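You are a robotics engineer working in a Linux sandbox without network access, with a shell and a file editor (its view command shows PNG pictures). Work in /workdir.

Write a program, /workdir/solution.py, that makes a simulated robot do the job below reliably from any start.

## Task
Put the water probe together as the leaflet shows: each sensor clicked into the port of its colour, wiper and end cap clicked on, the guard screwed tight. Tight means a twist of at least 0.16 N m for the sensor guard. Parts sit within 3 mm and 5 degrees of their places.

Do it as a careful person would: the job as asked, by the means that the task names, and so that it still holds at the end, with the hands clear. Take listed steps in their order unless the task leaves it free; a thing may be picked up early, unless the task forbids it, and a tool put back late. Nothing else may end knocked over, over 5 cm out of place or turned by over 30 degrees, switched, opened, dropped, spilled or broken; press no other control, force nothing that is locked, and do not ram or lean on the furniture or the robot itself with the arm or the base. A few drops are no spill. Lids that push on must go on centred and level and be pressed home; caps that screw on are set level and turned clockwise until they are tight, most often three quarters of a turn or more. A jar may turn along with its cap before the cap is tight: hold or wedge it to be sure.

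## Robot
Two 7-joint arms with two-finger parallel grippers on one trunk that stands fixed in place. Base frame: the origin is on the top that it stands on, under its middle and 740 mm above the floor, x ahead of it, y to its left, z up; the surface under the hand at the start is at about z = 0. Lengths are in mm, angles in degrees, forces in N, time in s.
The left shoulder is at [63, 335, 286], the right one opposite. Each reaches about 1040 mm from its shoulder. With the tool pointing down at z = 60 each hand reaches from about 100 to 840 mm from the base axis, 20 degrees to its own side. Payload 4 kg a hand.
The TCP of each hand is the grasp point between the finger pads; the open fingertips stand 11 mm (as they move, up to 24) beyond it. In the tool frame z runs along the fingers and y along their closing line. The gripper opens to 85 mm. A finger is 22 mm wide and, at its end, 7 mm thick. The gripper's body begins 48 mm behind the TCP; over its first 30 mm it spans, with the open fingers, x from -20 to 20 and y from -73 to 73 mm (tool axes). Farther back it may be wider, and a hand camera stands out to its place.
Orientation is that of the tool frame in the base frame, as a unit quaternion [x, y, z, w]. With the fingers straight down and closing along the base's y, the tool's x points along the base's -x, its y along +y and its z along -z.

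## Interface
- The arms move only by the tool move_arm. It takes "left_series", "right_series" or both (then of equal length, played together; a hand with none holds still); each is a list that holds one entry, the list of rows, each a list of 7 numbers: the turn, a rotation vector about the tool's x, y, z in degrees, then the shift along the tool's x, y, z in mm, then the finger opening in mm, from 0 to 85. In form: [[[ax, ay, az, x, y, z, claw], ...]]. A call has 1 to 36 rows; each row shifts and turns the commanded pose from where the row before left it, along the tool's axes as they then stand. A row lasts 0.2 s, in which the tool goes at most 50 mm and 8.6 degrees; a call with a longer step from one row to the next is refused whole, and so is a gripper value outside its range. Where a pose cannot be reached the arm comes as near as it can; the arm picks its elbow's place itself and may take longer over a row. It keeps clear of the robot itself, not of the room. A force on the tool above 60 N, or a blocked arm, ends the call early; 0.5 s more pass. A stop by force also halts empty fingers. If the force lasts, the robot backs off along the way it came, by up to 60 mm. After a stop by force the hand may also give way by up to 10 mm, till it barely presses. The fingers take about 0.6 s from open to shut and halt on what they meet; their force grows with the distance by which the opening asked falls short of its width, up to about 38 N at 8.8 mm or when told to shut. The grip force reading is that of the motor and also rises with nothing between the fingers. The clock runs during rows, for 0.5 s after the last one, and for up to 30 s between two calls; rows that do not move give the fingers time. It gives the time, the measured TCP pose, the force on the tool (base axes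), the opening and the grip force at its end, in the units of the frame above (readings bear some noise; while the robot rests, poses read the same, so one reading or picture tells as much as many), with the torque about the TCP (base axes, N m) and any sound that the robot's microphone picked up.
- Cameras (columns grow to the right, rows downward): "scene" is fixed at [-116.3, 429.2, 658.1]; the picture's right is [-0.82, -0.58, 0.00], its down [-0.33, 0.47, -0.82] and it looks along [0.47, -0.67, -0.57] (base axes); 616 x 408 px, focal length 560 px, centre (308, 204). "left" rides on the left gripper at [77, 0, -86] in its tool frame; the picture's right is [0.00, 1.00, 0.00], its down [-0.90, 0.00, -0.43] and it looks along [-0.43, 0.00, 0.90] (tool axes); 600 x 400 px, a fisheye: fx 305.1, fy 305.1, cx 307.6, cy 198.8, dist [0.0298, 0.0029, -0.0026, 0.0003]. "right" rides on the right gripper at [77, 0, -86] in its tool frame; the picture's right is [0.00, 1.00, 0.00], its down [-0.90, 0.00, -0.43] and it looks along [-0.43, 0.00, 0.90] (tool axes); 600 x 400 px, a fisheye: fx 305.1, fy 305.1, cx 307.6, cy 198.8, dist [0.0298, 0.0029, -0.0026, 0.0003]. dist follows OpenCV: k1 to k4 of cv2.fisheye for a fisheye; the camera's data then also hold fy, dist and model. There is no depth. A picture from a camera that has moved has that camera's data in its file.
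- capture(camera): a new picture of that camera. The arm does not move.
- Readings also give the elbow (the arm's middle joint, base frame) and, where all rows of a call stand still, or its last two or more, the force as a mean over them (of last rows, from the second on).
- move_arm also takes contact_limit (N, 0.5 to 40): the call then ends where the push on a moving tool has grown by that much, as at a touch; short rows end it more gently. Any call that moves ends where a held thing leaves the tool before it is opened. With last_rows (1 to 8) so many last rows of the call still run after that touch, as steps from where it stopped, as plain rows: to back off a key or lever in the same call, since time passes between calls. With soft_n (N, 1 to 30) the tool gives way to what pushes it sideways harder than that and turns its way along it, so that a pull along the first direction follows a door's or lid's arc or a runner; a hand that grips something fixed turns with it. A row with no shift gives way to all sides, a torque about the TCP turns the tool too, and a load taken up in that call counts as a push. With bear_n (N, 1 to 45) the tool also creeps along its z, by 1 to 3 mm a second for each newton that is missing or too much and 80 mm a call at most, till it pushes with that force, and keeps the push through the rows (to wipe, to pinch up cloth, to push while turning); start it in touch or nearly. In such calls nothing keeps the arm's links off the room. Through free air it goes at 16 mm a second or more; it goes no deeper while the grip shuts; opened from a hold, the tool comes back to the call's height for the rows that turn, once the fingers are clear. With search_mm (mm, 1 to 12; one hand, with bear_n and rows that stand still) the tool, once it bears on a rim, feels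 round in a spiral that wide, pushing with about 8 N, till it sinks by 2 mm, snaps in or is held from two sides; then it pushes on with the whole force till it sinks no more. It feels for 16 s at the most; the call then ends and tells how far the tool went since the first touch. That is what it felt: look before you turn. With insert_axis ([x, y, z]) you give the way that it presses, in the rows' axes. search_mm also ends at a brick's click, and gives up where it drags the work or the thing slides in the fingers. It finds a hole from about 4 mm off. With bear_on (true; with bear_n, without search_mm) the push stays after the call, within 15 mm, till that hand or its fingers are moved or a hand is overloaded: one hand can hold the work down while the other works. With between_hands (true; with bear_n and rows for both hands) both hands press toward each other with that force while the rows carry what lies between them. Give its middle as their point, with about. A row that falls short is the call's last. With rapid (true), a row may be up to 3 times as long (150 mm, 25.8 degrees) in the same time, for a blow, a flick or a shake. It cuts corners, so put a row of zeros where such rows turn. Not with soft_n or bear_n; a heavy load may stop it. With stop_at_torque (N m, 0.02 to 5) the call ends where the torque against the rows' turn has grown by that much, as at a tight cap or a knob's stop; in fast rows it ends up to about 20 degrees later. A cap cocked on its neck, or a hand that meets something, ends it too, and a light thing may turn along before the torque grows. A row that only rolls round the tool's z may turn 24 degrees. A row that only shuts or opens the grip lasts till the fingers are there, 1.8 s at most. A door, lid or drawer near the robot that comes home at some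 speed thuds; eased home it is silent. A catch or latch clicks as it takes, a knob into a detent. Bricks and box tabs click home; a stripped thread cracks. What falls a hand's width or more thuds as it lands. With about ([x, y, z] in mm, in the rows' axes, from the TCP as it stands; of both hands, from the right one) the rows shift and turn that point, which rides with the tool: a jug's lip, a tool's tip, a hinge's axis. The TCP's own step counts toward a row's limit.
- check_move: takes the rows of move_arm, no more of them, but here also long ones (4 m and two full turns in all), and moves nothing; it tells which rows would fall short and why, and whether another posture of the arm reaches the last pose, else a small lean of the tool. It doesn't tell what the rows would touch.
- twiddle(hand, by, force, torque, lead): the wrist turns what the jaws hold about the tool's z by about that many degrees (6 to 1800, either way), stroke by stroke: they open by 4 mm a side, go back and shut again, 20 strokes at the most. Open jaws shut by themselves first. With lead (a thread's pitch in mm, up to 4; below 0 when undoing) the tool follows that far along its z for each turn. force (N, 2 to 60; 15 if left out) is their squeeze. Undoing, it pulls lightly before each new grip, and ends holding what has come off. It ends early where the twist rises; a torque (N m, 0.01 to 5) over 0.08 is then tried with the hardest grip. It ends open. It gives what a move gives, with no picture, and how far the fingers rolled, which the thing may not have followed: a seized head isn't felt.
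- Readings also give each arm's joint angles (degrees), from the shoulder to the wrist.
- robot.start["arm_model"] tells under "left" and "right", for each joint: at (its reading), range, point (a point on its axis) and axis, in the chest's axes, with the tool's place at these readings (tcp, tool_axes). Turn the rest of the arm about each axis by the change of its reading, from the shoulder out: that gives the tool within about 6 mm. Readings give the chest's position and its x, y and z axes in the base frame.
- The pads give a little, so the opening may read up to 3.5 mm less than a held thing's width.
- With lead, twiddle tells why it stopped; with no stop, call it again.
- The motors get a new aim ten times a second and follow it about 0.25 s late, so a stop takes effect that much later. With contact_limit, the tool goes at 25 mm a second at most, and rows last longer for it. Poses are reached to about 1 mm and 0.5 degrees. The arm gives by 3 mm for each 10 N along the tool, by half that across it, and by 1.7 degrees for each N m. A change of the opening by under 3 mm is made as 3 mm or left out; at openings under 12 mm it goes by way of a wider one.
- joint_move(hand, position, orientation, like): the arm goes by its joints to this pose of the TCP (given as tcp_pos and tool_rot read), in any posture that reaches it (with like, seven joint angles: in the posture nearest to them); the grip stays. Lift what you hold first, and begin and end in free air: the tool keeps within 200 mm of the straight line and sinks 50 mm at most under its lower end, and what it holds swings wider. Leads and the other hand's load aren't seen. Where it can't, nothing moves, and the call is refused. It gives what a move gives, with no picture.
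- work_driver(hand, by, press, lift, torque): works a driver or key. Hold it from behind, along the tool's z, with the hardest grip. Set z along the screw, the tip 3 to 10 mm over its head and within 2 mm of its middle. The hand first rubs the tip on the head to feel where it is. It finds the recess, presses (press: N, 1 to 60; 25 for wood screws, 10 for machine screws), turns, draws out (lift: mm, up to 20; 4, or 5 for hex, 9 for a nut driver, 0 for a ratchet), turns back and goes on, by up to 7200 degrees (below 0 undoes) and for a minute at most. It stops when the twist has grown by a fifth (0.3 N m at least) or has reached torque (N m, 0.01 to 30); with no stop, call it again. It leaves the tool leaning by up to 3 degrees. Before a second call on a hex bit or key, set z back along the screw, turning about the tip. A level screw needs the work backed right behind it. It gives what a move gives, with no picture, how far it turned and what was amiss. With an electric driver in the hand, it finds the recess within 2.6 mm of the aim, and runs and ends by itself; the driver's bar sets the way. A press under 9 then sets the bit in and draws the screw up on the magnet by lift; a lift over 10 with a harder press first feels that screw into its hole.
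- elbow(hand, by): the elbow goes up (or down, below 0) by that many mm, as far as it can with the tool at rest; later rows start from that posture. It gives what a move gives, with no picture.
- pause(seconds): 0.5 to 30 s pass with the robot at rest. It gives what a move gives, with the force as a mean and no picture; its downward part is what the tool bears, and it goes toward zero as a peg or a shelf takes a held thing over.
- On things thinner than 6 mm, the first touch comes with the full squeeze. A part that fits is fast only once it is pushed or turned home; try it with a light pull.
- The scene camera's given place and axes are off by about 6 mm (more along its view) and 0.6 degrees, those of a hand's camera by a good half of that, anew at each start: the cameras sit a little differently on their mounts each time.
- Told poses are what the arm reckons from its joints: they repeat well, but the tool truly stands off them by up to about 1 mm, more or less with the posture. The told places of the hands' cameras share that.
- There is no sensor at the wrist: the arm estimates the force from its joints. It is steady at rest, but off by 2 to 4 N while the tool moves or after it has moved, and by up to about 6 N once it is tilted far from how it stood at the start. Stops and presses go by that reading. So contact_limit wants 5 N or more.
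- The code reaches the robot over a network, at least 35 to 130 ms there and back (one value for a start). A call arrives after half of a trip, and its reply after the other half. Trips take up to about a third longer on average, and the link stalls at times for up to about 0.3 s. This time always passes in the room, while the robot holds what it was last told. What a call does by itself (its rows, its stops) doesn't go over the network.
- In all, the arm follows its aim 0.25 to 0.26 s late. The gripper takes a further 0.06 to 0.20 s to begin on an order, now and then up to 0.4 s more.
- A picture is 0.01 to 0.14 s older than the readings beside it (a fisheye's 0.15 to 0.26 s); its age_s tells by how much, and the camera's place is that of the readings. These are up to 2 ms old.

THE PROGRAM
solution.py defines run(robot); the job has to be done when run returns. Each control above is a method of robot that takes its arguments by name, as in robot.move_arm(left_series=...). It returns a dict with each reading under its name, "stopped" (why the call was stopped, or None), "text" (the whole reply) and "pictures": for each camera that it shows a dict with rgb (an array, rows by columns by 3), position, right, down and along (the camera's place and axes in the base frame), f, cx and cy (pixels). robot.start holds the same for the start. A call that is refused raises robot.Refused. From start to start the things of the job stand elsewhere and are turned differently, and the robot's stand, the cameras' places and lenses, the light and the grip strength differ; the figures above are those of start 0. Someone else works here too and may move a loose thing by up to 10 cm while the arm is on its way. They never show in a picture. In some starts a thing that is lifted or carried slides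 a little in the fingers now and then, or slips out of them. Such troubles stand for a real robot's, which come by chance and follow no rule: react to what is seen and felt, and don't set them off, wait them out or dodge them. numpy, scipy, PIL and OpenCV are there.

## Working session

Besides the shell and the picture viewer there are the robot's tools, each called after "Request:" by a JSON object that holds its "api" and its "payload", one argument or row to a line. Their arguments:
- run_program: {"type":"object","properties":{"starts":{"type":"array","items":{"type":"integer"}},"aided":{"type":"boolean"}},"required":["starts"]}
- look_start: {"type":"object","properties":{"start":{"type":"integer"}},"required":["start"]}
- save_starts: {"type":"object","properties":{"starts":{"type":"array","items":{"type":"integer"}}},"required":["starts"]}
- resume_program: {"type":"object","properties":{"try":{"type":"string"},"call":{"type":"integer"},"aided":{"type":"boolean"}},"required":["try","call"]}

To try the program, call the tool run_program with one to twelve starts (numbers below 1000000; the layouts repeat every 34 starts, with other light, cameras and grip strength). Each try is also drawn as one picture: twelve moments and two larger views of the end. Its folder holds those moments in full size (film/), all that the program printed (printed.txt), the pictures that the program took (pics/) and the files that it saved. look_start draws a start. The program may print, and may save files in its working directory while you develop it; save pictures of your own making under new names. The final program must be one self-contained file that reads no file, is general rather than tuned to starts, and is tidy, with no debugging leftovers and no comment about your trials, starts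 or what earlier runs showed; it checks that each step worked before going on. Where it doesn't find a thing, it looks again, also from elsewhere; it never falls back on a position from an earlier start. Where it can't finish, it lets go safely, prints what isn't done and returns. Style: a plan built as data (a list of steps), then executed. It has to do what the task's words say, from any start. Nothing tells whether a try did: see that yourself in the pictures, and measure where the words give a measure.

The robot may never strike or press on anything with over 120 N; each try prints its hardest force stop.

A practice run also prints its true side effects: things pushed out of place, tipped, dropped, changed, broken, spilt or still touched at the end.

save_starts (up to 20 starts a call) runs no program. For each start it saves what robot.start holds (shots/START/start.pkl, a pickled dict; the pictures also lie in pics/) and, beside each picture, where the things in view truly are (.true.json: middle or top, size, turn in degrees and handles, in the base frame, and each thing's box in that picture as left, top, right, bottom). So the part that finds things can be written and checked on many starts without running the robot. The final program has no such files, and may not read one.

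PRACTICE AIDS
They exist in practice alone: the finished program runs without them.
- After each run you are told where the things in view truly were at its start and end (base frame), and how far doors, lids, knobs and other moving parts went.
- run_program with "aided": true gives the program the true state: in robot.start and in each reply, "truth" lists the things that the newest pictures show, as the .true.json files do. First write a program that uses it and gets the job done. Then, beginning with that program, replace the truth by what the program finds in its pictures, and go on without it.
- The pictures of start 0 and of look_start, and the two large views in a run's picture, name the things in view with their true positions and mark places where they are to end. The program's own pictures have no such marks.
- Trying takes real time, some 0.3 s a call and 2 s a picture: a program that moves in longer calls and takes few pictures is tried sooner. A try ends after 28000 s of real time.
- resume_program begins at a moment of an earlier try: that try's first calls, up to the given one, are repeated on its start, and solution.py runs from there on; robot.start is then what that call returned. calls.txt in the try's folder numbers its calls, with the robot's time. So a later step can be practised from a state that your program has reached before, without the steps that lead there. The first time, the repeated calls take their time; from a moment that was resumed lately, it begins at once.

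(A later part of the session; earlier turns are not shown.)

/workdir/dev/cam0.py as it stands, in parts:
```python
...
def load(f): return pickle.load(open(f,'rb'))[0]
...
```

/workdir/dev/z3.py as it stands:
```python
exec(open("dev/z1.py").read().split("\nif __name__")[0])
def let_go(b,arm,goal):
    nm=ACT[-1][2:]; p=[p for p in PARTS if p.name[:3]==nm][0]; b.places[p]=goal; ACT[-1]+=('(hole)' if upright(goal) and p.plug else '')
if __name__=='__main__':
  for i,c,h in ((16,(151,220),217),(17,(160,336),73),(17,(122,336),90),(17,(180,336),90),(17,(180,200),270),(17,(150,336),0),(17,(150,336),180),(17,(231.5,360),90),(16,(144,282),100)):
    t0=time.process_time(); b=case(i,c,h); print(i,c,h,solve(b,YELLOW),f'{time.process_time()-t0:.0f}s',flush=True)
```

```bash
cd /workdir && sed -n 300,400p runs/048_start74/log.txt | grep -v "^  view" | cut -c1-230; cat dev/z1.py dev/z4.py
```

```text
>> fit64 rest wiper s=0.49 c[311.  158.2  15.8] tilt 84.3 head -8.9 foot moved [0.3 0.2 0. ]  v[49]
  #198 362s r move_ {'contact_limit': 6} p[350.5 152.7  37.2] z[-0.07, 0.01, -1.0] F[ 0.2 -1.5 -0.7] w35.6 g0.1 q[ 44  54 -24  77  19  54 100]   
  #199 363s r move_  p[350.9 152.6  37.2] z[-0.07, 0.01, -1.0] F[ 0.2 -1.4 -0.8] w21.6 g31.9 q[ 44  54 -24  77  19  54 100]   
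  #200 364s r move_  p[351.2 152.2  82.8] z[-0.07, 0.01, -1.0] F[ 0.  -0.6 -0.9] w21.6 g32.1 q[ 44  51 -25  76  18  59 101]   
  #201 366s r joint  p[299.3 140.6 134.6] z[-0.1, 0.05, -0.99] F[ 0.5  0.  -0.2] w21.6 g31.8 q[ 43  43 -29  83  15  58 100] dq 2  
  #202 369s r joint  p[284.9 116.4 117.2] z[-0.47, 0.31, -0.83] F[ 0.  -1.6 -0.5] w21.6 g31.7 q[ 33  44 -17  91 -27  56  66] dq 2  
  #203 370s r joint  p[248.4  84.4 171.3] z[-0.61, 0.34, -0.72] F[-0.6 -2.1  0.6] w0.0 g25.6 q[ 30  40 -14  95 -36  67  54] dq 8 stopped (right hand): the held thing left the tool; the commanded pose is now the measured one 
>> SETBACK the right arm was stopped: stopped (right hand): the held thing left the tool; the commanded pose is now the measured one [cpu 70]
>> TRACE  [cpu 70]
  #204 372s r move_  p[248.6  84.5 226. ] z[-0.61, 0.34, -0.72] F[ 0.1 -0.4  0.3] w0.0 g26.0 q[ 30  35 -15  92 -35  73  50]   
>> STEP click in the wiper [cpu 70]
  #205 374s r move_  p[248.3  84.5 225.2] z[-0.61, 0.34, -0.72] F[ 0.1 -0.4  0.3] w85.1 g0.1 q[ 30  35 -15  92 -35  73  50]   
  #206 376s r joint  p[267.8 291.4 205.3] z[0.0, 0.3, -0.95] F[ 0.1 -1.7 -0.4] w85.1 g0.0 q[69 40  1 70 -8 54 26] dq 1  
  #208 378s r joint  p[267.9 165.6 210.9] z[-0.0, 0.05, -1.0] F[-0.3  0.3  0.4] w85.1 g0.0 q[66 34 -1 78 -1 66 23] dq 1  
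  #210 381s r joint  p[267.7 -94.3 210.6] z[0.0, 0.05, -1.0] F[ 1.1 -0.5 -0.2] w85.1 g0.0 q[ 43   7  -4 119  -2  52  44] dq 4  
  #212 384s r joint  p[ 267.6 -274.1  209.6] z[0.0, 0.04, -1.0] F[ 0.2 -0.6  0.3] w85.1 g0.0 q[ 34  -7  20 132   0  53  76] dq 4  
  #214 388s r joint  p[234.5 -11.  214.7] z[0.32, 0.26, -0.91] F[ 0.9 -2.6  0.2] w85.1 g0.1 q[ 47   3 -26 129  29  31  29] dq 2  
>> fit65 probe  s=0.51 c[272.7  29.9  83.4] tilt 0.0 head -0.5 foot moved [0.3 0.1 0. ]  v[54]
>> fit66 rest end cap s=0.68 c[365.3  73.3  17. ] tilt 0.0 head -68.4 foot moved [ 1.8 -2.   0. ]  v[50, 53, 52, 51]
>> fit67 rest guard s=0.19 c[210.8 -60.   56. ] tilt 0.4 head -31.3 foot moved [-8.   6.7 -0. ]  v[50, 53, 51, 52]
>> fit68 rest guard s=0.61 c[206.4 -53.4  38.9] tilt 91.5 head -98.6 foot moved [4.6 0.3 3.2]  v[50, 53, 51, 52]
>> fit69 rest guard s=0.58 c[206.1 -54.   37.1] tilt 90.0 head -98.5 foot moved [-0.5 -0.5  0.1]  v[50, 53, 51, 52]
>> fit70 rest guard s=0.61 c[206.4 -53.3  38.8] tilt 88.5 head 81.2 foot moved [-3.8  2.1  0.6]  v[50, 53, 51, 52]
>> fit71 rest guard s=0.58 c[206.1 -53.8  37. ] tilt 89.9 head 81.4 foot moved [-0.3 -0.5 -0. ]  v[50, 53, 51, 52]
>> fit72 rest guard s=0.22 c[239.3 -21.5  39.9] tilt 78.3 head 11.1 foot moved [14.   4.2 -5.7]  v[50, 53, 51, 52]
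>> fit73 rest guard s=0.20 c[242.1 -17.3  44. ] tilt 81.7 head 9.1 foot moved [2.5 5.9 0.5]  v[50, 53, 51, 52]
>> fit74 rest guard s=0.15 c[249.   72.4  48.6] tilt 86.2 head 1.9 foot moved [-2.9  0.4 -4.8]  v[50, 52, 53, 51]
>> fit75 rest guard s=0.13 c[244.3  73.5  50. ] tilt 91.7 head 3.4 foot moved [-4.6 -0.1  0.1]  v[50, 52, 53, 51]
>> fit76 rest guard s=0.25 c[210.7 -33.3  35.3] tilt 93.2 head -102.2 foot moved [4.7 0.3 0.9]  v[50, 53, 51, 52]
>> fit77 rest guard s=0.21 c[210.9 -33.2  37.1] tilt 90.3 head -101.4 foot moved [-0.4  0.2  0. ]  v[50, 53, 51, 52]
>> fit78 rest guard s=0.29 c[202.6 -75.3  36.7] tilt 88.7 head -98.1 foot moved [-0.8 -1.5 -1.4]  v[50, 53, 51, 52]
>> fit79 rest guard s=0.29 c[202.7 -75.6  37.1] tilt 90.2 head -98.4 foot moved [ 0.3 -0.3 -0.1]  v[50, 53, 51, 52]
>> fit80 rest wiper s=0.15 c[329.6  78.7  50. ] tilt 0.0 head -150.6 foot moved [-13.6  -7.8   0. ]  v[50, 52, 53, 51]
>> fit81 rest wiper s=0.42 c[205.1  56.8  14.3] tilt 81.2 head 5.9 foot moved [3.8 0.5 1.7]  v[50, 53, 52, 51]
>> fit82 rest wiper s=0.30 c[205.1  53.3  15.7] tilt 76.5 head 1.5 foot moved [2.5 0.2 2.6]  v[50, 53, 52, 51]
>> fit83 rest wiper s=0.42 c[205.1  56.8  14. ] tilt 80.8 head 6.1 foot moved [ 0.  -0.1  0. ]  v[50, 53, 52, 51]
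>> fit84 rest wiper s=0.35 c[203.3  58.8  16.3] tilt 71.9 head 10.6 foot moved [-1.4 -1.2 -0.4]  v[50, 53, 52, 51]
>> fit85 rest wiper s=0.33 c[197.7  70.3  22. ] tilt 63.9 head 29.1 foot moved [-2.5  1.4 -0.2]  v[50, 53, 52, 51]
>> fit86 rest wiper s=0.31 c[197.9  69.2  20.5] tilt 65.3 head 27.7 foot moved [-0.2 -0.2 -0.2]  v[50, 53, 52, 51]
>> fit87 rest wiper s=0.21 c[307.8  65.9  23.5] tilt 74.2 head -175.5 foot moved [-2.1  0.9  0.8]  v[50, 52, 53, 51]
>> fit88 rest wiper s=0.22 c[308.1  65.7  23.1] tilt 73.7 head -176.1 foot moved [ 0.3 -0.6 -0.1]  v[50, 52, 53, 51]
>> fit89 rest wiper s=0.19 c[183.2  21.8   6.6] tilt 84.7 head -88.8 foot moved [13.9  4.8 -1. ]  v[50, 53, 51, 52]
>> fit90 rest wiper s=0.21 c[184.7  22.   11.9] tilt 78.7 head -87.2 foot moved [ 0.3  0.1 -0.1]  v[50, 53, 51, 52]
  #216 400s r joint  p[225.8  71.  116.8] z[-0.06, -0.22, -0.97] F[ 0.8 -1.2  1.5] w85.1 g0.0 q[ 42  48 -47  90  33  72  53] dq 1  
  #218 402s r joint  p[220.3  68.2 198. ] z[-0.12, -0.35, -0.93] F[ 0.2 -1.5 -0.1] w85.1 g0.0 q[ 52  42 -32  76  17  89  40] dq 0  
  #219 404s r joint  p[194.1  49.6 180.1] z[-0.16, -0.31, -0.94] F[ 0.7 -0.2  0.9] w85.1 g0.0 q[68 35 -2 86 -1 79 11] dq 2  
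  #220 406s r joint  p[205.5  60.  199.6] z[-0.16, -0.04, -0.99] F[-1.3 -1.4  0.1] w85.1 g0.1 q[ 87  27  34  97 -22  69 -16] dq 2  
  #221 408s r joint  p[199.9  57.  119.8] z[-0.11, -0.0, -0.99] F[-0.3 -0.9  0.8] w85.1 g0.0 q[ 96  35  45 108 -36  56 -33] dq 3  
>> fit91 rest wiper s=0.53 c[205.7  58.   14.6] tilt 81.6 head 7.8 foot moved [ 0.7 -0.   1.3]  v[55, 56]
>> fit92 rest wiper s=0.51 c[205.7  57.9  14.1] tilt 81.1 head 8.0 foot moved [ 0.1 -0.2  0.1]  v[55, 56]
>> grip cost inf [cpu 85]
>> grip cost inf [cpu 88]
>> grip cost inf [cpu 92]
  #223 422s r move_  p[199.9  57.1 119.7] z[-0.11, -0.0, -0.99] F[ 0.  -0.8  1.1] w0.0 g26.6 q[ 96  35  45 108 -36  56 -33]   
  #224 425s r joint  p[198.2  50.1 132.2] z[0.1, -0.21, -0.97] F[ 0.1 -1.9  0.2] w0.0 g25.4 q[ 83  32  10 100   4  58   8] dq 2  
  #225 426s r joint  p[197.4  47.2 122.3] z[0.22, -0.22, -0.95] F[ 0.5 -0.7  1. ] w0.0 g25.8 q[ 82  33   2 102  16  57  23] dq 2  
  #226 428s r joint  p[196.9  44.2  73.7] z[0.29, -0.12, -0.95] F[ 0.3 -0.8  0.6] w0.0 g25.7 q[ 77  35  -8 112  33  44  32] dq 0  
  #227 430s r move_ {'contact_limit': 6} p[208.7  40.4  35.9] z[0.28, -0.11, -0.95] F[ 0.  -1.8  0.4] w0.0 g25.7 q[ 77  40  -6 114  36  37  30]   
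>> push right [0.  0.3 0. ] [ 0.3 -0.1 -1. ] [-2.5 17.8  0. ]  [cpu 92]
  #228 431s r move_ {'contact_limit': 12} p[206.7  57.8  35.4] z[0.29, -0.12, -0.95] F[ 0.8 -2.5  0.7] w0.0 g25.5 q[ 78  41  -7 110  36  40  30]   
  #229 433s r move_  p[195.3  58.9  74.2] z[0.29, -0.12, -0.95] F[ 1.4 -1.7 -0.4] w0.0 g25.7 q[ 77  37  -9 109  33  46  33]   
>> pushed [204.1  69.8  13.4]  [cpu 92]
  #230 435s r move_  p[195.3  58.9  73.8] z[0.29, -0.12, -0.95] F[ 1.5 -1.8 -0.3] w85.1 g0.0 q[ 77  37  -9 109  33  46  33]   
  #231 437s r joint  p[225.3  83.6 116.2] z[-0.06, -0.21, -0.97] F[-0.3 -2.1  0.5] w85.1 g0.1 q[ 46  46 -40  88  28  70  58] dq 0  
  #233 439s r joint  p[219.7  81.  156.9] z[-0.12, -0.35, -0.93] F[ 1.5 -0.8 -0.1] w85.1 g0.1 q[ 56  45 -24  77  14  84  42] dq 0  
  #234 441s r joint  p[214.3  78.  197.4] z[-0.18, -0.4, -0.9] F[ 0.6 -1.7  0.8] w85.1 g0.1 q[68 42 -2 71  0 93 24] dq 2  
  #235 444s r joint  p[199.3  69.8 119.3] z[-0.11, 0.0, -0.99] F[-0.5 -0.5  0.7] w85.1 g0.0 q[101  39  53 106 -42  60 -29] dq 3  
>> fit93 rest wiper s=0.50 c[202.5  68.4  13.9] tilt 81.1 head 17.7 foot moved [-0.2 -8.2  1.5]  v[57, 58]
>> fit94 rest wiper s=0.50 c[202.7  68.4  13.6] tilt 80.2 head 17.9 foot moved [ 0.3 -0.2  0.1]  v[57, 58]
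>> grip cost inf [cpu 97]
>> grip cost inf [cpu 101]
>> grip cost 115.58 [cpu 108]
  #237 461s r move_  p[199.4  69.8 119.3] z[-0.11, 0.0, -0.99] F[-0.3 -0.6  0.6] w0.0 g26.0 q[101  39  53 106 -42  60 -29]   
  #238 463s r joint  p[156.5  50.2  75.7] z[-0.17, -0.38, -0.91] F[ 1.7 -1.2  0.6] w0.0 g26.5 q[ 85  46  20  91 -16  71  -2] dq 2  
  #239 466s r joint  p[160.7  76.3  70.7] z[-0.11, -0.52, -0.85] F[ 1.1 -0.7  0.9] w0.0 g25.2 q[72 54 -9 76  7 83 26] dq 1  
  #240 468s r move_ {'contact_limit': 6} p[156.   55.1  35.4] z[-0.11, -0.52, -0.85] F[ 1.  -0.4  1.4] w0.0 g26.1 q[72 56 -9 81  7 76 25]   
>> push right [ 0.2 -0.3 -1.1] [-0.1 -0.5 -0.8] [86.6 28.   0. ]  [cpu 108]
  #241 473s r move_ {'contact_limit': 12} p[241.   81.8  38.2] z[-0.11, -0.53, -0.84] F[-3.5 -3.4  5.4] w0.0 g25.7 q[66 61 -7 67 10 85 33]   
  #242 474s r move_  p[243.4 102.8  71.3] z[-0.11, -0.52, -0.85] F[ 1.3 -2.1  0.6] w0.0 g25.8 q[66 60 -8 61 10 91 34]   
>> pushed [283.6  94.5  15.8]  [cpu 108]
  #243 476s r move_  p[243.2 103.   71.2] z[-0.11, -0.52, -0.85] F[ 1.2 -2.2  0.6] w85.1 g0.0 q[66 60 -8 61 10 91 34]   
  #244 479s r joint  p[303.   83.8 119.2] z[-0.19, -0.06, -0.98] F[ 0.7 -0.7  0.9] w85.1 g0.0 q[ 45  42 -16  85   3  63  26] dq 0  
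  #246 480s r joint  p[312.4 101.1 161.5] z[0.03, 0.04, -1.0] F[ 0.5 -1.3 -0.7] w85.1 g0.0 q[ 49  33 -17  91  12  55  31] dq 1  
  #247 482s r joint  p[299.9  86.1 200.2] z[0.37, 0.03, -0.93] F[ 1.4 -1.3 -1. ] w85.1 g0.0 q[ 66  24  -9 102  32  51  12] dq 1  
  #248 485s r joint  p[297.2  88.7 200.3] z[0.61, 0.31, -0.73] F[ 0.1 -2.5 -0.9] w85.1 g0.0 q[ 86  20   6 125  79  32 -12] dq 2  
  #249 488s r joint  p[291.5  94.3 201.3] z[0.21, 0.5, -0.84] F[-0.2 -1.9 -0.5] w85.1 g0.0 q[ 83  15  30 124 124 -17  30] dq 2  
  #250 491s r joint  p[288.1  97.8 122.2] z[0.05, 0.1, -0.99] F[-0.9 -1.7  0.6] w85.1 g0.1 q[ 91  37  46 103 143 -49  29] dq 2  
>> fit95 rest wiper s=0.11 c[282.   92.3  16.3] tilt 81.6 head 15.1 foot moved [-2.  -0.2 -1.3]  v[59, 60]
>> fit96 rest wiper s=0.11 c[282.2  92.5  15.9] tilt 84.1 head 15.2 foot moved [ 0.3  0.1 -0. ]  v[59, 60]
>> fit97 rest wiper s=0.12 c[206.6  64.6  50. ] tilt 0.2 head -7.1 foot moved [ 9.5  2.4 -0. ]  v[59, 60]
src=open('dev/g2.py').read().split("if __name__")[0]; exec(src)
def case(i,c,head,part=YELLOW):
    b,rng=layout(i,1,5)
    for s in SENSORS:
        if s!=part: b.holes.append(b.places[s]); b.fasten(s)
    b.places[part]=lying(b,part,c,head); return b
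def why(b,part):
    place=b.places[part]; room=b.room(part)
    for hold in part.holds:
      p=replace(part,holds=(hold,))
      for lean in (30,50,70,90,-90,-70,-50,-30):
        grip=grip_frame(p,lean,4,0)
        ways,costs=pick_ways(p,place,grip,p.width+8,room)
        ok=np.isfinite(costs)
        s=f'hold {hold} lean {lean} gripcost {grip_cost(p,grip):.0f} ways {ok.sum()}'
        for arm in b.arms:
            n=0;best=-99
            for w in np.array(ways)[ok]:
                q=np.array([arm.kin.inverse(t,arm.TWISTS) for t in (w[0],w[-1])])
                u=arm.kin.margin(q).min(axis=0)>5
                if u.any():
                    n+=1; g=arm.link_gap(q[:,u].reshape(-1,7),room,arm.other.solids(arm.other.rest)).reshape(2,-1).min(0).max(); best=max(best,g)
            s+=f' | {arm.side} ik {n} gap {best:.0f}'
        print(s)
if __name__=='__main__':
    for i,c,h in ((16,(151,220),37),(16,(151,220),217),(17,(160,336),-107),(17,(160,336),73)):
        b=case(i,c,h); print(i,c,h,b.probe[:3,3]); why(b,YELLOW)
exec(open("dev/z3.py").read().split("\nif __name__")[0])
def land(b,part,rng):
    c=carry(b.board,(-75,127,0)) if part in SENSORS and rng.random()<.6 else b.probe[:3,3]
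    while True:
        pl=scatter(b,part,c,160,rng,part==CAP)
        if abs(pl[2,2])<0.2 or part==CAP: break
    if part in SENSORS or part==GUARD:
        d=np.cross(EZ,unit(pl[:3,2]*(1,1,0)))*rng.choice([-1,1])
        for _ in range(int(rng.uniform(0,100))):
            nx=part.resting(shifted(pl,d),b.ground())
            if not free(b,part,nx,0) or nx[2,3]>pl[2,3]+1 or carry(nx,part.length/2*EZ)[0]<0: break
            B=part.balls(nx)
            if b.ground().gap(B[None,:,:3],B[:,3])[0]<-0.5 and nx[2,3]>pl[2,3]-1 and (B[:,2]-B[:,3]).max()<7: break
            pl=nx
    return pl
if __name__=='__main__':
  for seed in eval(sys.argv[1]):
    b,rng=layout(seed%34,seed,5); t0=time.process_time()
    victim=[RED,BLUE,GREEN,YELLOW,GREEN,YELLOW,WIPER,WIPER,GUARD,CAP][seed%10]
    for part in PARTS:
        if part in SENSORS: b.holes.append(b.places[part])
        if part==victim: break
        b.fasten(part)
    b.places[part]=land(b,part,rng); d=desc(part,b.places[part])
    r=solve(b,part)
    print(seed,b.probe[1,3],part.name[:3],d.split('foot')[0],d.split('] ')[-1],r,f'{time.process_time()-t0:.0f}s',flush=True)
```

```bash
cd /workdir && cat dev/x_push.py; echo ------; cat dev/z3.py; echo ------; cat dev/g2.py; echo -----; sed -n '/^def drag/,/^def make_way/p' src_v2/80_steps.py; python - <<'EOF'
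import json,glob
f=sorted(glob.glob('shots/1000/pics/*.true.json'))
for x in f[:3]:
    T=json.load(open(x)); T=T if isinstance(T,list) else T.get('things',T)
    for t in T:
        if 'leaflet' in t['name'] or 'board' in t['name']: print(t)
EOF
```

```text
def lay(bench, part, centre, head, shifts=(), stand=False):
    bench.locate(part)
    solid = bench.ground() + bench.fixtures()
    if stand: goal = part.resting(frame(pos=(*centre[:2], 30)), solid)
    else:
        a = turn(EZ, head) @ EX; goal = part.resting(axis_frame(np.array([*centre[:2], 30.]) - part.length / 2 * a, a), solid)
    for _ in range(3):
        goal = shifted(goal, 16 * EZ * (not stand))
        grip = choose_grip(bench, part, bench.places[part], goal)
        if grip: break
    if not grip: print("NO GRIP to lay", part.name); return
    pick_up(bench, grip); hover(bench, grip.arm, goal); grip.arm.feel(grip.arm.aligned(goal), 4); let_go(bench, grip.arm, goal)
    shove(bench, part, shifts)

def shove(bench, part, shifts):
    global push_options
    real = push_options
    for shift0 in shifts:
        bench.locate(part); pl = bench.places[part]; shift = shift0
        a = unit(pl[:3, 2] * (1, 1, 0)); dirs = np.array([a, -a, np.cross(EZ, a), -np.cross(EZ, a)])
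        if callable(shift0): shift = shift0(carry(pl, part.length / 2 * EZ))
        shift = np.array([*shift[:2], 0.])
        if not upright(pl): shift = dirs[np.argmax(dirs @ shift)] * np.linalg.norm(shift)
        push_options = lambda b, p: [(shift, p.resting(shifted(pl, shift), b.ground()))]
        try: push(bench, part)
        except Setback as e: note('SHOVE FAILED', e)
        finally: push_options = real
    bench.scene(); print("LAID", part.name, true_of(bench.arms[0], part)); note("LAID", part.name, true_of(bench.arms[0], part))
    bench.places.pop(part, None)

def setup(bench):
    y = round(bench.probe[1, 3] / 10) * 10; B = lambda x, dy: carry(bench.board, (x, dy, 0))
    rack = lambda c: (231.5 - c[0], 0); edge = lambda c: (180.5 - c[0], 0)
    jobs = {230: [(GREEN, B(0, 110), 270, [rack])],
            130: [(YELLOW, (140, 20), 270, [edge])],
            30: [(YELLOW, B(10, 130), 270, [(12, 0), rack])],
            -170: [(GREEN, B(-10, -110), 270, [lambda c: (380 - c[0], 0)])]}[y]
    for job in jobs:
        try: lay(bench, *job)
        except Setback as e: print("setup setback", e); back_off(bench)
    for part, shifts in ((WIPER, [(0, 25), (25, 0)]), (GUARD, [(0, -25), (-25, 0)]), (CAP, [(-18, -18)])):
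        shove(bench, part, shifts)
    bench.look_over()
PLAN.insert(2, ("set up", setup, ()))
PLAN[4:] = PLAN[-1:]
------
exec(open("dev/z1.py").read().split("\nif __name__")[0])
def let_go(b,arm,goal):
    nm=ACT[-1][2:]; p=[p for p in PARTS if p.name[:3]==nm][0]; b.places[p]=goal; ACT[-1]+=('(hole)' if upright(goal) and p.plug else '')
if __name__=='__main__':
  for i,c,h in ((16,(151,220),217),(17,(160,336),73),(17,(122,336),90),(17,(180,336),90),(17,(180,200),270),(17,(150,336),0),(17,(150,336),180),(17,(231.5,360),90),(16,(144,282),100)):
    t0=time.process_time(); b=case(i,c,h); print(i,c,h,solve(b,YELLOW),f'{time.process_time()-t0:.0f}s',flush=True)
------
# choose_grip on displaced layouts
exec(open('dev/bench0.py').read())
def note(*a):
    global COST
    if a[0]=='grip cost': COST=a[1]
def lying(b,part,c,head):
    a=turn(EZ,head)@EX; return part.resting(axis_frame(np.array([*c[:2],30.])-part.length/2*a,a),b.ground())
def free(b,part,pl,gap=0.5):
    B=part.balls(pl); S=b.things(part)
    return S.gap(B[None,:,:3],B[:,3])[0]>gap
def scatter(b,part,c,r,rng,stand=False):
    while True:
        d=rng.uniform(0,r)*(turn(EZ,rng.uniform(0,360))@EX)
        pl=part.resting(frame(pos=np.array(c)+d),b.ground()) if stand else lying(b,part,np.array(c)+d,rng.uniform(0,360))
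        if free(b,part,pl): return pl
def park(b):
    for arm in b.arms:
        arm.travel=lambda q,room,arm=arm: set_posture(arm,q)
        b.park(arm)
def layout(i,seed,r):
    rng=np.random.default_rng(seed); b,T=make_bench(i)
    for s in SENSORS:
        c=T[s.name]['centre']; b.places[s]=frame(pos=(*c[:2],10))
    b.places[CAP]=scatter(b,CAP,T['end cap']['centre'],r,rng,True)
    b.places[GUARD]=scatter(b,GUARD,T['sensor guard']['centre'],max(r,10),rng)
    b.places[WIPER]=scatter(b,WIPER,T['wiper']['centre'],max(r,10),rng)
    park(b); return b,rng
def solve(b,part):
    out=''
    for _ in range(5):
        g=choose_grip(b,part,b.places[part],b.stand(part))
        if g: return out+f'{g.arm.side[0]}{g.cost:.0f}'+('' if g.part.hold==part.hold else f'h{g.part.hold}')+('n' if g.opening-g.part.width<10 else '')
        try: ACT.clear(); make_way(b,part); out+=ACT[0]+'>'
        except Setback as e: return out+f'FAIL({e})'
    return out+'FAIL'
ACT=[]
def pick_up(b,g): ACT.append('mv'+g.part.name[:3])
def set_down(*a): pass
def let_go(*a): pass
def push(b,part):
    arm,q,way,goal=plan_push(b,part); d=(way[-1]-way[2])[:3,3]; pl=b.places[part]
    ACT.append(f"push{arm.side[0]}{'A' if abs(unit(d)@pl[:3,2])>.7 else 'X'}{np.linalg.norm((goal-pl)[:2,3]):.0f}z{way[2][2,3]+way[2][2,2]*23.7:.0f}L{angle_between(way[0][:3,2],-EZ):.0f}")
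    b.pushed.append(carry(goal,part.length/2*EZ)); b.places[part]=goal
Bench.locate=lambda b,p:b.places[p]
if __name__=='__main__':
  mode=sys.argv[1]
  for seed in range(int(sys.argv[2]),int(sys.argv[3])):
    b,rng=layout(seed%34,seed,100 if mode=='far' else 5); out=[]; t0=time.process_time()
    for part in PARTS:
        if mode=='drop':
            if part not in SENSORS: break
            b.places[part]=scatter(b,part,b.probe[:3,3]+(0,60,0),130,rng)
        d=desc(part,b.places[part]); r=solve(b,part) if mode=='drop' or part not in SENSORS or seed%3==0 else ''
        out.append(part.name[:3]+' '+r+(f'[{d.split("foot")[0]}{d.split("head")[1]}]' if 'FAIL' in r else ''))
        del b.places[part]; b.fitted.append(part)
    print(mode,seed,b.probe[:2,3],f'{time.process_time()-t0:.0f}s',*out,flush=True)
-----
def drag(bench, part):
    arm, posture, way = plan_drag(bench, part)
    arm.set_opening(0)
    bench.go(arm, posture, bench.room())
    arm.feel(shifted(way[1], -6 * EZ), 2.5)
    note("drag", arm.tool[2, 3] - way[1][2, 3], way[-1][:3, 3] - way[1][:3, 3], true_of(arm, part))  # DEV
    arm.slide(shifted(arm.tool, way[-1][:3, 3] - way[1][:3, 3] - EZ), 4, contact_limit=14)
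    arm.rise(50)
    note("dragged", true_of(arm, part))  # DEV


def make_way(bench, part):
{'name': 'water probe leaflet', 'centre': [494.0, 30.0, 143.0], 'size': [420.0, 145.0, 287.0], 'yaw': -90.0, 'tilt': 0, 'foot_top_z': [0.0, 287.0], 'box': [-50, 131, 170, 390]}
{'name': 'grey work board', 'centre': [287.0, 30.0, 11.0], 'size': [480.0, 200.0, 22.0], 'yaw': -90.0, 'tilt': 0, 'foot_top_z': [0.0, 22.0], 'box': [-49, -50, 176, 143]}
{'name': 'water probe leaflet', 'centre': [494.0, 30.0, 143.0], 'size': [420.0, 145.0, 287.0], 'yaw': -90.0, 'tilt': 0, 'foot_top_z': [0.0, 287.0], 'box': [41, 176, 546, 441]}
{'name': 'grey work board', 'centre': [287.0, 30.0, 11.0], 'size': [480.0, 200.0, 22.0], 'yaw': -90.0, 'tilt': 0, 'foot_top_z': [0.0, 22.0], 'box': [68, -11, 523, 154]}
{'name': 'water probe leaflet', 'centre': [494.0, 30.0, 143.0], 'size': [420.0, 145.0, 287.0], 'yaw': -90.0, 'tilt': 0, 'foot_top_z': [0.0, 287.0], 'box': [280, 45, 528, 240]}
{'name': 'grey work board', 'centre': [287.0, 30.0, 11.0], 'size': [480.0, 200.0, 22.0], 'yaw': -90.0, 'tilt': 0, 'foot_top_z': [0.0, 22.0], 'box': [218, 176, 474, 352]}
```

```bash
cd /workdir && cat src/50_view.py src/55_find.py; sed -n '/^def fingertip/,$p' src/20_kinematics.py | head -70
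```

```text
# ---------------------------------------------------------------- pictures


HUES = {"red": (0, 13, 0.42), "orange": (24, 15, 0.45), "gold": (39, 14, 0.35), "yellow": (49, 14, 0.42),
        "green": (128, 42, 0.28), "blue": (226, 22, 0.36)}      # hue, its spread, least saturation


def ramp(value, low, high):
    return np.clip((value - low) / (high - low), 0, 1)


def hue_of(rgb):
    r, g, b = np.moveaxis(rgb, -1, 0)
    return np.degrees(np.arctan2(1.732 * (g - b), 2 * r - g - b))


def likeness(rgb, colour):
    """From 0 to 1, how well balanced pixels suit a colour."""
    top = rgb.max(axis=-1)
    saturation = (top - rgb.min(axis=-1)) / (top + 0.06)
    if colour in HUES:
        hue, spread, least = HUES[colour]
        off = np.abs(wrap(hue_of(rgb) - hue))
        return ramp(off, 1.4 * spread, 0.7 * spread) * ramp(saturation, least - 0.1, least + 0.1)
    plain = ramp(saturation, 0.42, 0.28) if colour != "any" else np.ones_like(top)
    return plain * {"black": ramp(top, 0.55, 0.33), "white": ramp(top, 0.55, 0.95)}.get(colour, 1.0)


class View:
    """A picture, balanced so that its lighter plain pixels are white, with its camera.
    A hand camera's place is corrected by its arm's mount, and its fingers are masked."""

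    def __init__(self, picture, arm=None):
        self.picture, self.arm = picture, arm
        self.rgb = picture["rgb"].astype(np.float32)
        pixels = self.rgb[::4, ::4].reshape(-1, 3)
        light = pixels.min(axis=1)
        self.rgb /= np.median(pixels[light >= np.median(light)], axis=0) + 1
        axes = Rotation.from_matrix(np.array([picture[name] for name in ("right", "down", "along")]).T)
        self.told = frame(axes.as_matrix(), picture["position"])
        self.focal = np.array([picture["f"], picture.get("fy", picture["f"])])
        self.centre = np.array([picture["cx"], picture["cy"]]) - 0.5
        self.dist = picture.get("dist")
        self.open = np.zeros(self.rgb.shape[:2], np.float32)
        self.open[3:-3, 3:-3] = 1
        if arm:
            self.mask_hand(float(np.clip(arm.read("gripper_width"), 0, 85)))

    def mask_hand(self, opening):
        camera, h, t = CAMERA @ self.arm.mount, opening / 2, fingertip(opening)
        margin = 0.5 if self.arm.calibrated else 3.5
        fingers = [[(x, y, z) for x in (-11, 11) for y, z in outline] for outline in (
            [(h - margin, t + margin), (h + 8 + margin, t + margin), (h - margin, t - 38), (h + 17, t - 38)],
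            [(h - 3, t - 34), (h + 34, t - 34), (h / 2 + 80, -70), (h / 2 - 3, -62)])]
        palm = [(x, y, z) for x in (-20, 20) for y in (-45, 45) for z in (-46, -80)]
        for corners in [palm] + fingers + [np.array(finger) * (1, -1, 1) for finger in fingers]:
            hull = cv2.convexHull(self.project(corners, camera).astype(np.int32))
            cv2.fillConvexPoly(self.open, hull, 0)
        rows, columns = np.indices(self.open.shape)
        self.open[np.hypot(columns - self.centre[0], rows - self.centre[1]) > 1.1 * self.focal[0]] = 0

    @property
    def camera(self):
        return self.told @ self.arm.mount if self.arm else self.told

    def bend(self, angle):
        """The distance from the picture's centre, in focal lengths, of a ray at this angle."""
        if self.dist is None:
            return np.tan(np.minimum(angle, 1.5))
        return angle * np.polyval([*self.dist[::-1], 1.0], angle ** 2)

    def project(self, points, camera=None):
        camera = self.camera if camera is None else camera
        local = (np.asarray(points, float) - camera[:3, 3]) @ camera[:3, :3]
        radius = np.hypot(local[..., 0], local[..., 1]) + 1e-9
        scale = self.bend(np.minimum(np.arctan2(radius, local[..., 2]), 1.6)) / radius
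        return self.centre + self.focal * local[..., :2] * scale[..., None]

    def rays(self, pixels):
        flat = (np.asarray(pixels, float) - self.centre) / self.focal
        radius = np.linalg.norm(flat, axis=-1, keepdims=True) + 1e-9
        table = np.linspace(0, 1.45, 600)
        angle = np.interp(radius, self.bend(table), table)
        return np.concatenate([np.sin(angle) * flat / radius, np.cos(angle)], -1) @ self.camera[:3, :3].T

    def shows(self, points, blocks):
        """From 0 to 1, whether each of a grid of points is in the picture with no solid in the way."""
        way = points - self.camera[:3, 3]
        free = blocks.hit(self.camera[:3, 3], unit(way))[0] > np.linalg.norm(way, axis=-1)
        return free * self.sample(self.open, self.project(points))

    @staticmethod
    def sample(image, pixels):
        """The image at a grid of pixel places [rows, columns, 2]; zero outside."""
        return cv2.remap(image, pixels.astype(np.float32), None, cv2.INTER_LINEAR)


class Patch:
    """A level grid of points, for looking at a picture as if from straight above."""

    def __init__(self, low, high, z, step):
        self.step = step
        x, y = np.meshgrid(np.arange(low[0], high[0], step), np.arange(low[1], high[1], step), indexing="ij")
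        self.points = np.stack([x, y, np.full(x.shape, float(z))], -1)

    def of(self, view):
        return view.sample(view.rgb, view.project(self.points))

    def seen(self, view, blocks):
        """From 0 to 1, where the view shows the grid, with no solid in the way."""
        shown = view.shows(self.points[::3, ::3], blocks).astype(np.float32)
        return cv2.resize(shown, self.points.shape[1::-1]) * view.sample(view.open, view.project(self.points))

    def offsets(self, reach):
        """The x and y offsets over a square kernel."""
        line = np.arange(-int(reach / self.step), int(reach / self.step) + 1) * self.step
        return np.meshgrid(line, line, indexing="ij")

    def peak(self, score):
        """The point of the highest score, between grid points, and that score."""
        i, j = np.unravel_index(np.argmax(score[1:-1, 1:-1]), np.array(score.shape) - 2)
        point, middle = self.points[i + 1, j + 1].copy(), score[i + 1, j + 1]
        for k, (a, b) in enumerate([(score[i, j + 1], score[i + 2, j + 1]), (score[i + 1, j], score[i + 1, j + 2])]):
            point[k] += self.step * np.clip(0.5 * (a - b) / min(a + b - 2 * middle, -1e-9), -1, 1)
        return point, float(middle)


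def mean_over(image, mask):
    """At each place, the mean of the image over the mask centred there."""
    kernel = mask.astype(np.float32)
    return cv2.filter2D(image, -1, kernel / kernel.sum(), borderType=cv2.BORDER_CONSTANT)


# ---------------------------------------------------------------- finding things


def turned_offsets(patch, reach, degrees):
    """Kernel offsets along and across a heading."""
    x, y = patch.offsets(reach)
    c, s = np.cos(np.radians(degrees)), np.sin(np.radians(degrees))
    return x * c + y * s, y * c - x * s


def find_board(views, blocks, patch, yaws):
    """The frame of the grey board, by its four edges against the lighter, warmer table; and how well they show."""
    slopes = []
    for view in views:
        logs = np.log(cv2.GaussianBlur(patch.of(view), (0, 0), 1.0) + 0.05)
        grey = logs[..., 2] - logs[..., 0] - 0.35 * logs[..., 1]
        seen = cv2.erode(patch.seen(view, blocks), np.ones((5, 5))) > 0.9
        slopes.append(np.stack(np.gradient(grey), -1) * seen[..., None] / 0.035)
    best = (None, -np.inf)
    for yaw in yaws:
        offsets, axes = turned_offsets(patch, 265, yaw), turn(EZ, yaw)[:2, :2].T.astype(np.float32)
        score = 0
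        for k in (0, 1):
            for side in (1, -1):
                shown = np.max([np.tanh(-side * slope @ axes[k]).clip(0) for slope in slopes], axis=0)
                edge = np.abs(offsets[k] - side * BOARD_HALF[k]) < patch.step
                edge &= np.abs(offsets[1 - k]) < BOARD_HALF[1 - k]
                score += mean_over(shown, edge) * (0.3, 0.2)[k]
        point, value = patch.peak(score)
        if value > best[1]:
            best = (frame(turn(EZ, yaw), point * (1, 1, 0)), value)
    return best


def port_points(probe):
    return carry(probe, turn(EZ, 45 + 90 * np.arange(4.0)) @ EX * PORT_RADIUS)


def find_ports(view, probe, reach):
    """The pixels and the hues of the four coloured rings on the probe's top, or None."""
    middle = probe[:3, 3]
    patch = Patch(middle - reach - 30, middle + reach + 30, middle[2], 0.5)
    rgb = patch.of(view)
    chroma, radius = np.ptp(rgb, axis=2), np.hypot(*patch.offsets(10))
    inner, ring, outer = ((radius > low) & (radius < high) for low, high in ((3, 4.8), (5.3, 7.4), (8, 9.5)))
    rings = mean_over(chroma, ring) - (mean_over(chroma, inner) + mean_over(chroma, outer)) / 2
    wide, best = ndimage.maximum_filter(rings, 5), (-np.inf, None)
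    for yaw in np.arange(-45, 45, 3.0):
        offsets = (port_points(probe @ frame(turn(EZ, yaw))) - middle)[:, :2]
        scores = np.array([np.roll(wide, -np.rint(offset / patch.step).astype(int), (0, 1)) for offset in offsets])
        point, value = patch.peak(scores.min(axis=0) + scores.mean(axis=0))
        if value > best[0]:
            best = (value, point[:2] + offsets)
    peaks = [patch.peak(np.where(np.linalg.norm(patch.points[..., :2] - guess, axis=2) < 3.5, rings, 0))
             for guess in best[1]]
    if min(value for _, value in peaks) < 0.05:
        return None
    tints = mean_over(rgb, ring)
    tints = [tints[tuple(np.rint((point - patch.points[0, 0])[:2] / patch.step).astype(int))] for point, _ in peaks]
    return view.project([point for point, _ in peaks]), hue_of(np.array(tints))


def calibrate(sightings, probe):
    """The camera's mount, the probe's frame and the misfit in pixels, from the ports' pixels in several views."""
    def misfit(x):
        points = port_points(probe @ nudge([*x[6:9], 0, 0, x[9]]))
        pixels = [(view.project(points, view.told @ nudge(x[:6])) - seen).ravel() / 0.6 for view, seen in sightings]
        return np.concatenate([*pixels, x[:3] / 3, x[3:6] / 0.35, [x[8] / 0.1]])

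    x = least_squares(misfit, np.zeros(10)).x
    return nudge(x[:6]), probe @ nudge([*x[6:9], 0, 0, x[9]]), 0.6 * np.sqrt((misfit(x)[:-7] ** 2).mean())


def colour_maps(views, blocks, patch, colours):
    """For each colour, its likeness over a level patch, taken most from the views that stand right above."""
    maps, total = dict.fromkeys(colours, 0.0), 1e-4
    for view in views:
        way = view.camera[:3, 3] - patch.points
        distance = np.linalg.norm(way, axis=2)
        weight = (patch.seen(view, blocks) * (way[..., 2] / distance) ** 6 * (300 / distance) ** 2).astype(np.float32)
        rgb, total = patch.of(view), total + weight
        for colour in colours:
            if colour in ("steel", "white"):
                light = np.log(rgb[..., 1] + 0.1)
                like = ramp(np.abs(light - cv2.blur(light, (9, 9))), 0.02, 0.15) * likeness(rgb, "steel")
            else:
                like = likeness(rgb, colour)
            maps[colour] = maps[colour] + weight * like.astype(np.float32)
    return {colour: like / total for colour, like in maps.items()}


def lying_guesses(part, views, blocks, low, high):
    """The score and the frame of the likeliest places where the part lies on its side."""
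    sections = [section for section in part.profile if section[1] - section[0] > 2]
    patch = Patch(low, high, BOARD_TOP / 2 + max(part.width / 2 - 3, 6), 3.0 if part == GUARD else 1.5)
    maps = colour_maps(views, blocks, patch, {section[3].replace("bars", "black") for section in sections})
    guesses, blur = [], 10 * (part == GUARD)
    for heading in np.arange(0, 360, 7.5):
        along, across = turned_offsets(patch, part.length / 2 + blur + 8, heading)
        along, across, score, total = along + part.length / 2, np.abs(across), 0, 0
        for colour, like in maps.items():
            mine = [section for section in sections if section[3].replace("bars", "black") == colour]
            inside, fringe, near = (np.any([(along > a - grow) & (along < b + grow) & (across < radius + grow)
                                            for a, b, radius, _ in mine], axis=0) for grow in (0, blur, blur + 7))
            weight = 2 if colour in HUES else 1
            score += weight * (mean_over(like, inside) - mean_over(like, near & ~fringe)).clip(0) ** 0.5
            total += weight
        axis = turn(EZ, heading) @ EX
        point, value = patch.peak(score / total)
        guesses.append((value, axis_frame(point - part.length / 2 * axis, axis)))
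    scores = np.array([score for score, _ in guesses])
    scores[scores < ndimage.maximum_filter1d(scores, 5, mode="wrap")] = 0
    return [guesses[i] for i in np.argsort(-scores)[:4]]


def standing_guess(part, views, blocks, low, high):
    """The score and the frame of the place where the part most likely stands upright."""
    a, b, radius, colour = max(part.profile, key=lambda section: (section[3] in HUES, section[1] - section[0]))
    score, colour = 0, colour.replace("bars", "black")
    heights = [b] if part == CAP else np.linspace(a, b, 7)[1::2] if part in SENSORS else [20, part.length - 12]
    for height in heights:
        patch = Patch(low, high, BOARD_TOP + height, 3.0 if radius > 20 else 1.5)
        like, distance = colour_maps(views, blocks, patch, [colour])[colour], np.hypot(*patch.offsets(radius + 10))
        around = (distance > radius + 2) & (distance < radius + 10)
        score += mean_over(like, distance < radius) - mean_over(like, around)
    point, value = patch.peak(score / len(heights))
    return value, frame(pos=(*point[:2], BOARD_TOP))


def ribs_down(place, views):
    """The guard's frame, turned over if need be, so that its foot is the ribbed ring with the thread."""
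    angles = np.arange(0, 360, 1.0)
    spokes = turn(EZ, angles) @ EX
    energy = np.zeros(2)
    for view in views:
        facing = (spokes @ unit(carry(inverse(place), view.camera[:3, 3]) * (1, 1, 0))) > 0.55
        for end, heights in enumerate((np.arange(5, 18.0), GUARD.length - np.arange(5, 18.0))):
            pixels = view.project(carry(place, GUARD.width / 2 * spokes + heights[:, None, None] * EZ))
            light = np.log(view.sample(view.rgb, pixels).mean(axis=(0, 2)) + 0.05)
            ripple = ndimage.gaussian_filter1d(light, 1, mode="wrap") - ndimage.gaussian_filter1d(light, 4, mode="wrap")
            energy[end] += np.median(np.abs(ripple[facing]))
    note("ribs", energy * 100)  # DEV
    return place if energy[0] > energy[1] else axis_frame(carry(place, GUARD.length * EZ), -place[:3, 2])


def fingertip(opening):
    """How far the fingertips stand beyond the TCP."""
    return 24.0 - 57.0 + np.sqrt(57.0 ** 2 - ((opening - 12.0) / 2) ** 2)


def hand_balls(opening):
    """Balls (x, y, z, radius in the tool frame) that fill the hand, the fingers first."""
    h, t = opening / 2, fingertip(opening)
    finger = [(x, h + 3.5, t - z, 3.5) for x in (-7.5, 0, 7.5) for z in (3.5, 10, 17, 24, 31)]
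    finger += [(x, h + y, t - 0.5, 0.5) for x in (-10.5, 10.5) for y in (0.5, 6.5)]
    finger += [(x, h + 8, t - z, 5) for x in (-4, 4) for z in (12, 20, 28)]
    outer = np.array([56 + opening / 8, -62 - opening / 4.5])
    for x in (-6, 6):
        finger += [(x, h + 9, t - 40, 9), (x, h + 23, t - 47, 11), (x, *outer, 13),
                   (x, *(outer + (h + 23, t - 47)) / 2, 13), (x, h / 2 + 11, t / 2 - 52, 13)]
    finger = np.array(finger)
    body = [(0, y, -67, 21) for y in (-24, -8, 8, 24)] + [(0, y, -90, 26) for y in (-20, 20)]
    body += [(0, 0, z, 43) for z in (-120, -150, -185, -220, -255)]
    body += [(-42, y, z, 19) for y in (-8, 8) for z in (-90, -108)]
    body += [(84, 0, -95, 22), (55, 0, -112, 12)] + [(63, y, -151, 23) for y in (-27, 0, 27)]
    return np.vstack([finger, finger * (1, -1, 1, 1), body])


class Kinematics:
    """Forward and inverse kinematics of one arm, whose axes at zero are upright and level in turn."""

    def __init__(self, model, chest):
        self.limits = np.array(model["range"], float)
        self.points = np.array(model["point"], float) + chest
        self.axes = unit(model["axis"])
        self.tcp = np.array(model["tcp"], float) + chest
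        self.tool = np.array(model["tool_axes"], float).T
        points, tools, axes = self.forward(-np.array([model["at"]], float))
        self.points, self.axes = points[0], np.round(axes[0])
        self.tcp, self.tool = tools[0, :3, 3], np.round(tools[0, :3, :3])
        self.signs = self.axes.sum(axis=1)
        self.shoulder = np.array([*self.points[0, :2], self.points[1, 2]])

    def forward(self, q):
        """Joint points, tool frames and joint axes for an array of postures."""
        rot = np.tile(np.eye(3), (len(q), 1, 1))
        shift = np.zeros((len(q), 3))
        points, axes = [], []
        for i in range(7):
            points.append(rot @ self.points[i] + shift)
            axes.append(rot @ self.axes[i])
            rot = rot @ turn(self.axes[i], q[:, i])
            shift = points[-1] - rot @ self.points[i]
        tools = np.tile(np.eye(4), (len(q), 1, 1))
        tools[:, :3, :3], tools[:, :3, 3] = rot @ self.tool, rot @ self.tcp + shift
        return np.stack(points, 1), tools, np.stack(axes, 1)

    def inverse(self, tool, twists):
        """Postures for a tool frame: four for each angle of joint 3, NaN where there is none."""
        p, rot = self.points, tool[:3, :3]
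        upper, fore = p[3, 2] - p[1, 2], p[5, 2] - p[3, 2]
        out, back = p[2, 1] - p[0, 1], p[5, 1] - p[2, 1]
        w = tool[:3, 3] - rot[:, 2] * (self.tcp[2] - p[5, 2]) - self.shoulder
        t3 = np.radians(twists * self.signs[2])
        a, b = 2 * upper * fore, 2 * out * fore * np.sin(t3)
        c = w @ w - upper ** 2 - fore ** 2 - out ** 2 - back ** 2 - 2 * out * back * np.cos(t3)
        result = []
        with np.errstate(invalid="ignore"):
            t4 = np.arctan2(b, a) + np.arccos(c / np.hypot(a, b))
            vx = fore * np.sin(t4) * np.cos(t3) - back * np.sin(t3)
            vy = fore * np.sin(t4) * np.sin(t3) + back * np.cos(t3) + out
            vz = upper + fore * np.cos(t4)
            for side in (1, -1):
                ux = side * np.sqrt(w[0] ** 2 + w[1] ** 2 - vy ** 2)
                t1 = np.arctan2(w[1], w[0]) - np.arctan2(vy, ux)
```

```bash
cd /workdir && cat dev/bench0.py; ls runs/048_start67 | head -20; sed -n 1,60p runs/048_start67/log.txt | grep -E "view|calib|board" | cut -c1-150; cat src/10_geometry.py
```

```text
exec(open('/workdir/dev/lib.py').read())
import os,re,time
def log(*a): 
    if VERBOSE: print(*a)
VERBOSE=False
def note_fit(kind,part,before,after,support,shape,views):
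    FITS.append((kind,part,after,support))
FITS=[]
class FR:
    class Refused(Exception): pass
    def __init__(s,i): s.start=start_of(i)
PORTS=dict(red=(1,-1),blue=(1,1),green=(-1,-1),yellow=(-1,1))
def make_bench(i,parked=True):
    b=Bench(FR(i)); T=truth_start(i); p=np.array(T['probe body']['centre'])*(1,1,0)
    b.site=b.board=frame(pos=p+(15,0,0)); b.probe=frame(pos=p+PROBE_TOP*EZ)
    b.ports.update({c:np.array([*o,0])*PORT_RADIUS/2**.5 for c,o in PORTS.items()})
    return b,T
def set_posture(arm,q):
    t=arm.kin.forward(q[None])[1][0]
    arm.state[arm.side+'_joint angles']=q; arm.state[arm.side+'_tcp_pos']=t[:3,3]; arm.state[arm.side+'_tool_rot']=Rotation.from_matrix(t[:3,:3]).as_quat()
def tname(part): return 'sensor guard' if part is GUARD else part.name
calls.txt
film
film.png
fits.pkl
log.txt
pics
printed.txt
solution.py
v001.pkl
v002.pkl
v003.pkl
v004.pkl
v005.pkl
v006.pkl
v007.pkl
v008.pkl
v009.pkl
v010.pkl
v011.pkl
v012.pkl
  view 1 (call 2)
  view 2 (call 3)
>> board [276.7 122.4   0. ] 0.93 [cpu 1]
  view 3 (call 9)
>> calibration 1 [ 0.  -0.   0.1] [271.2 128.   83.2] 0.05 [-137.2   56.2  128.5   -4.9] [cpu 2]
  view 4 (call 12)
>> calibration 2 [-1.3 -0.4  0.3] [272.4 129.1  83.2] 0.06 [-135.5   56.3  136.    -3.9] [cpu 2]
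  view 5 (call 15)
>> calibration 3 [-1.8 -1.7  0.3] [272.1 129.3  83.2] 0.14 [-136.2   56.5  126.    -2.2] [cpu 2]
  view 6 (call 19)
>> calibration 4 [-3.1 -1.4  0.2] [271.8 129.3  83.3] 0.36 [-135.9   56.8  127.2   -2.2] [cpu 3]
  view 7 (call 21)
>> calibration 5 [-2.5 -1.6  0.2] [271.8 129.4  83.3] 0.38 [-137.1   56.1  127.9   -3.8] [cpu 3]
  view 8 (call 23)
  view 9 (call 26)
  view 10 (call 30)
>> calibration 1 [-0.  0. -0.] [267.4 130.8  83.3] 0.07 [-128.9   54.4  126.6   -3.7] [cpu 4]
  view 11 (call 35)
>> calibration 2 [ 4.1  1.5 -1.3] [272.5 129.2  83.3] 0.1 [-129.6   55.   128.6   -3.4] [cpu 5]
  view 12 (call 37)
>> calibration 3 [ 4.6  1.7 -1.3] [272.3 129.3  83.3] 0.17 [-129.8   55.8  128.    -3.3] [cpu 5]
  view 13 (call 42)
>> calibration 4 [ 4.7  2.3 -1.4] [272.4 129.5  83.3] 0.14 [-131.7   55.   125.6   -3.1] [cpu 6]
  view 14 (call 44)
>> calibration 5 [ 4.8  2.2 -1.4] [272.3 129.5  83.3] 0.16 [-131.2   56.5  132.4   -3.1] [cpu 6]
  view 15 (call 46)
  view 16 (call 48)
>> board [287.7 129.8   0. ] 0.0 0.95 [cpu 7]
# ---------------------------------------------------------------- geometry

EX, EY, EZ = np.eye(3)
DOWN = np.diag([-1.0, 1.0, -1.0])


def unit(v):
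    v = np.asarray(v, float)
    return v / np.linalg.norm(v, axis=-1, keepdims=True)


def wrap(degrees):
    return (degrees + 180.0) % 360.0 - 180.0


def turn(axis, degrees):
    """Rotation matrices about one axis, for one angle or an array of angles."""
    x, y, z = unit(axis)
    k = np.array([[0, -z, y], [z, 0, -x], [-y, x, 0]])
    a = np.radians(degrees)[..., None, None]
    return np.eye(3) + np.sin(a) * k + (1 - np.cos(a)) * (k @ k)


def frame(rot=np.eye(3), pos=(0, 0, 0)):
    t = np.eye(4)
    t[:3, :3], t[:3, 3] = rot, pos
    return t


def shifted(t, shift):
    return frame(t[:3, :3], t[:3, 3] + shift)


def nudge(six):
    """The frame of a shift (mm) and a rotation vector (degrees)."""
    return frame(Rotation.from_rotvec(six[3:], degrees=True).as_matrix(), six[:3])


def carry(t, points):
    return np.asarray(points, float) @ t[:3, :3].T + t[:3, 3]


def axis_frame(foot, axis):
    """A frame at foot with z along axis and y level."""
    z = unit(axis)
    y = unit(np.cross(EZ, z)) if abs(z[2]) < 0.9 else unit(np.cross(z, EX))
    return frame(np.array([np.cross(y, z), y, z]).T, foot)


def between(a, b, share):
    """The frame part of the way from a to b."""
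    spin = Rotation.from_matrix(a[:3, :3].T @ b[:3, :3]).as_rotvec()
    return frame(a[:3, :3] @ Rotation.from_rotvec(spin * share).as_matrix(),
                 a[:3, 3] + share * (b[:3, 3] - a[:3, 3]))


def inverse(t):
    return frame(t[:3, :3].T, -t[:3, :3].T @ t[:3, 3])


def upright(place):
    return place[2, 2] > 0.9


def swing(a, b):
    """The least rotation that takes direction a to direction b."""
    return Rotation.align_vectors([b], [a])[0].as_matrix()


def cone(tilt, headings):
    """Directions that lean by tilt from straight down."""
    return turn(EZ, np.array(headings, float)) @ turn(EY, -tilt) @ -EZ
```

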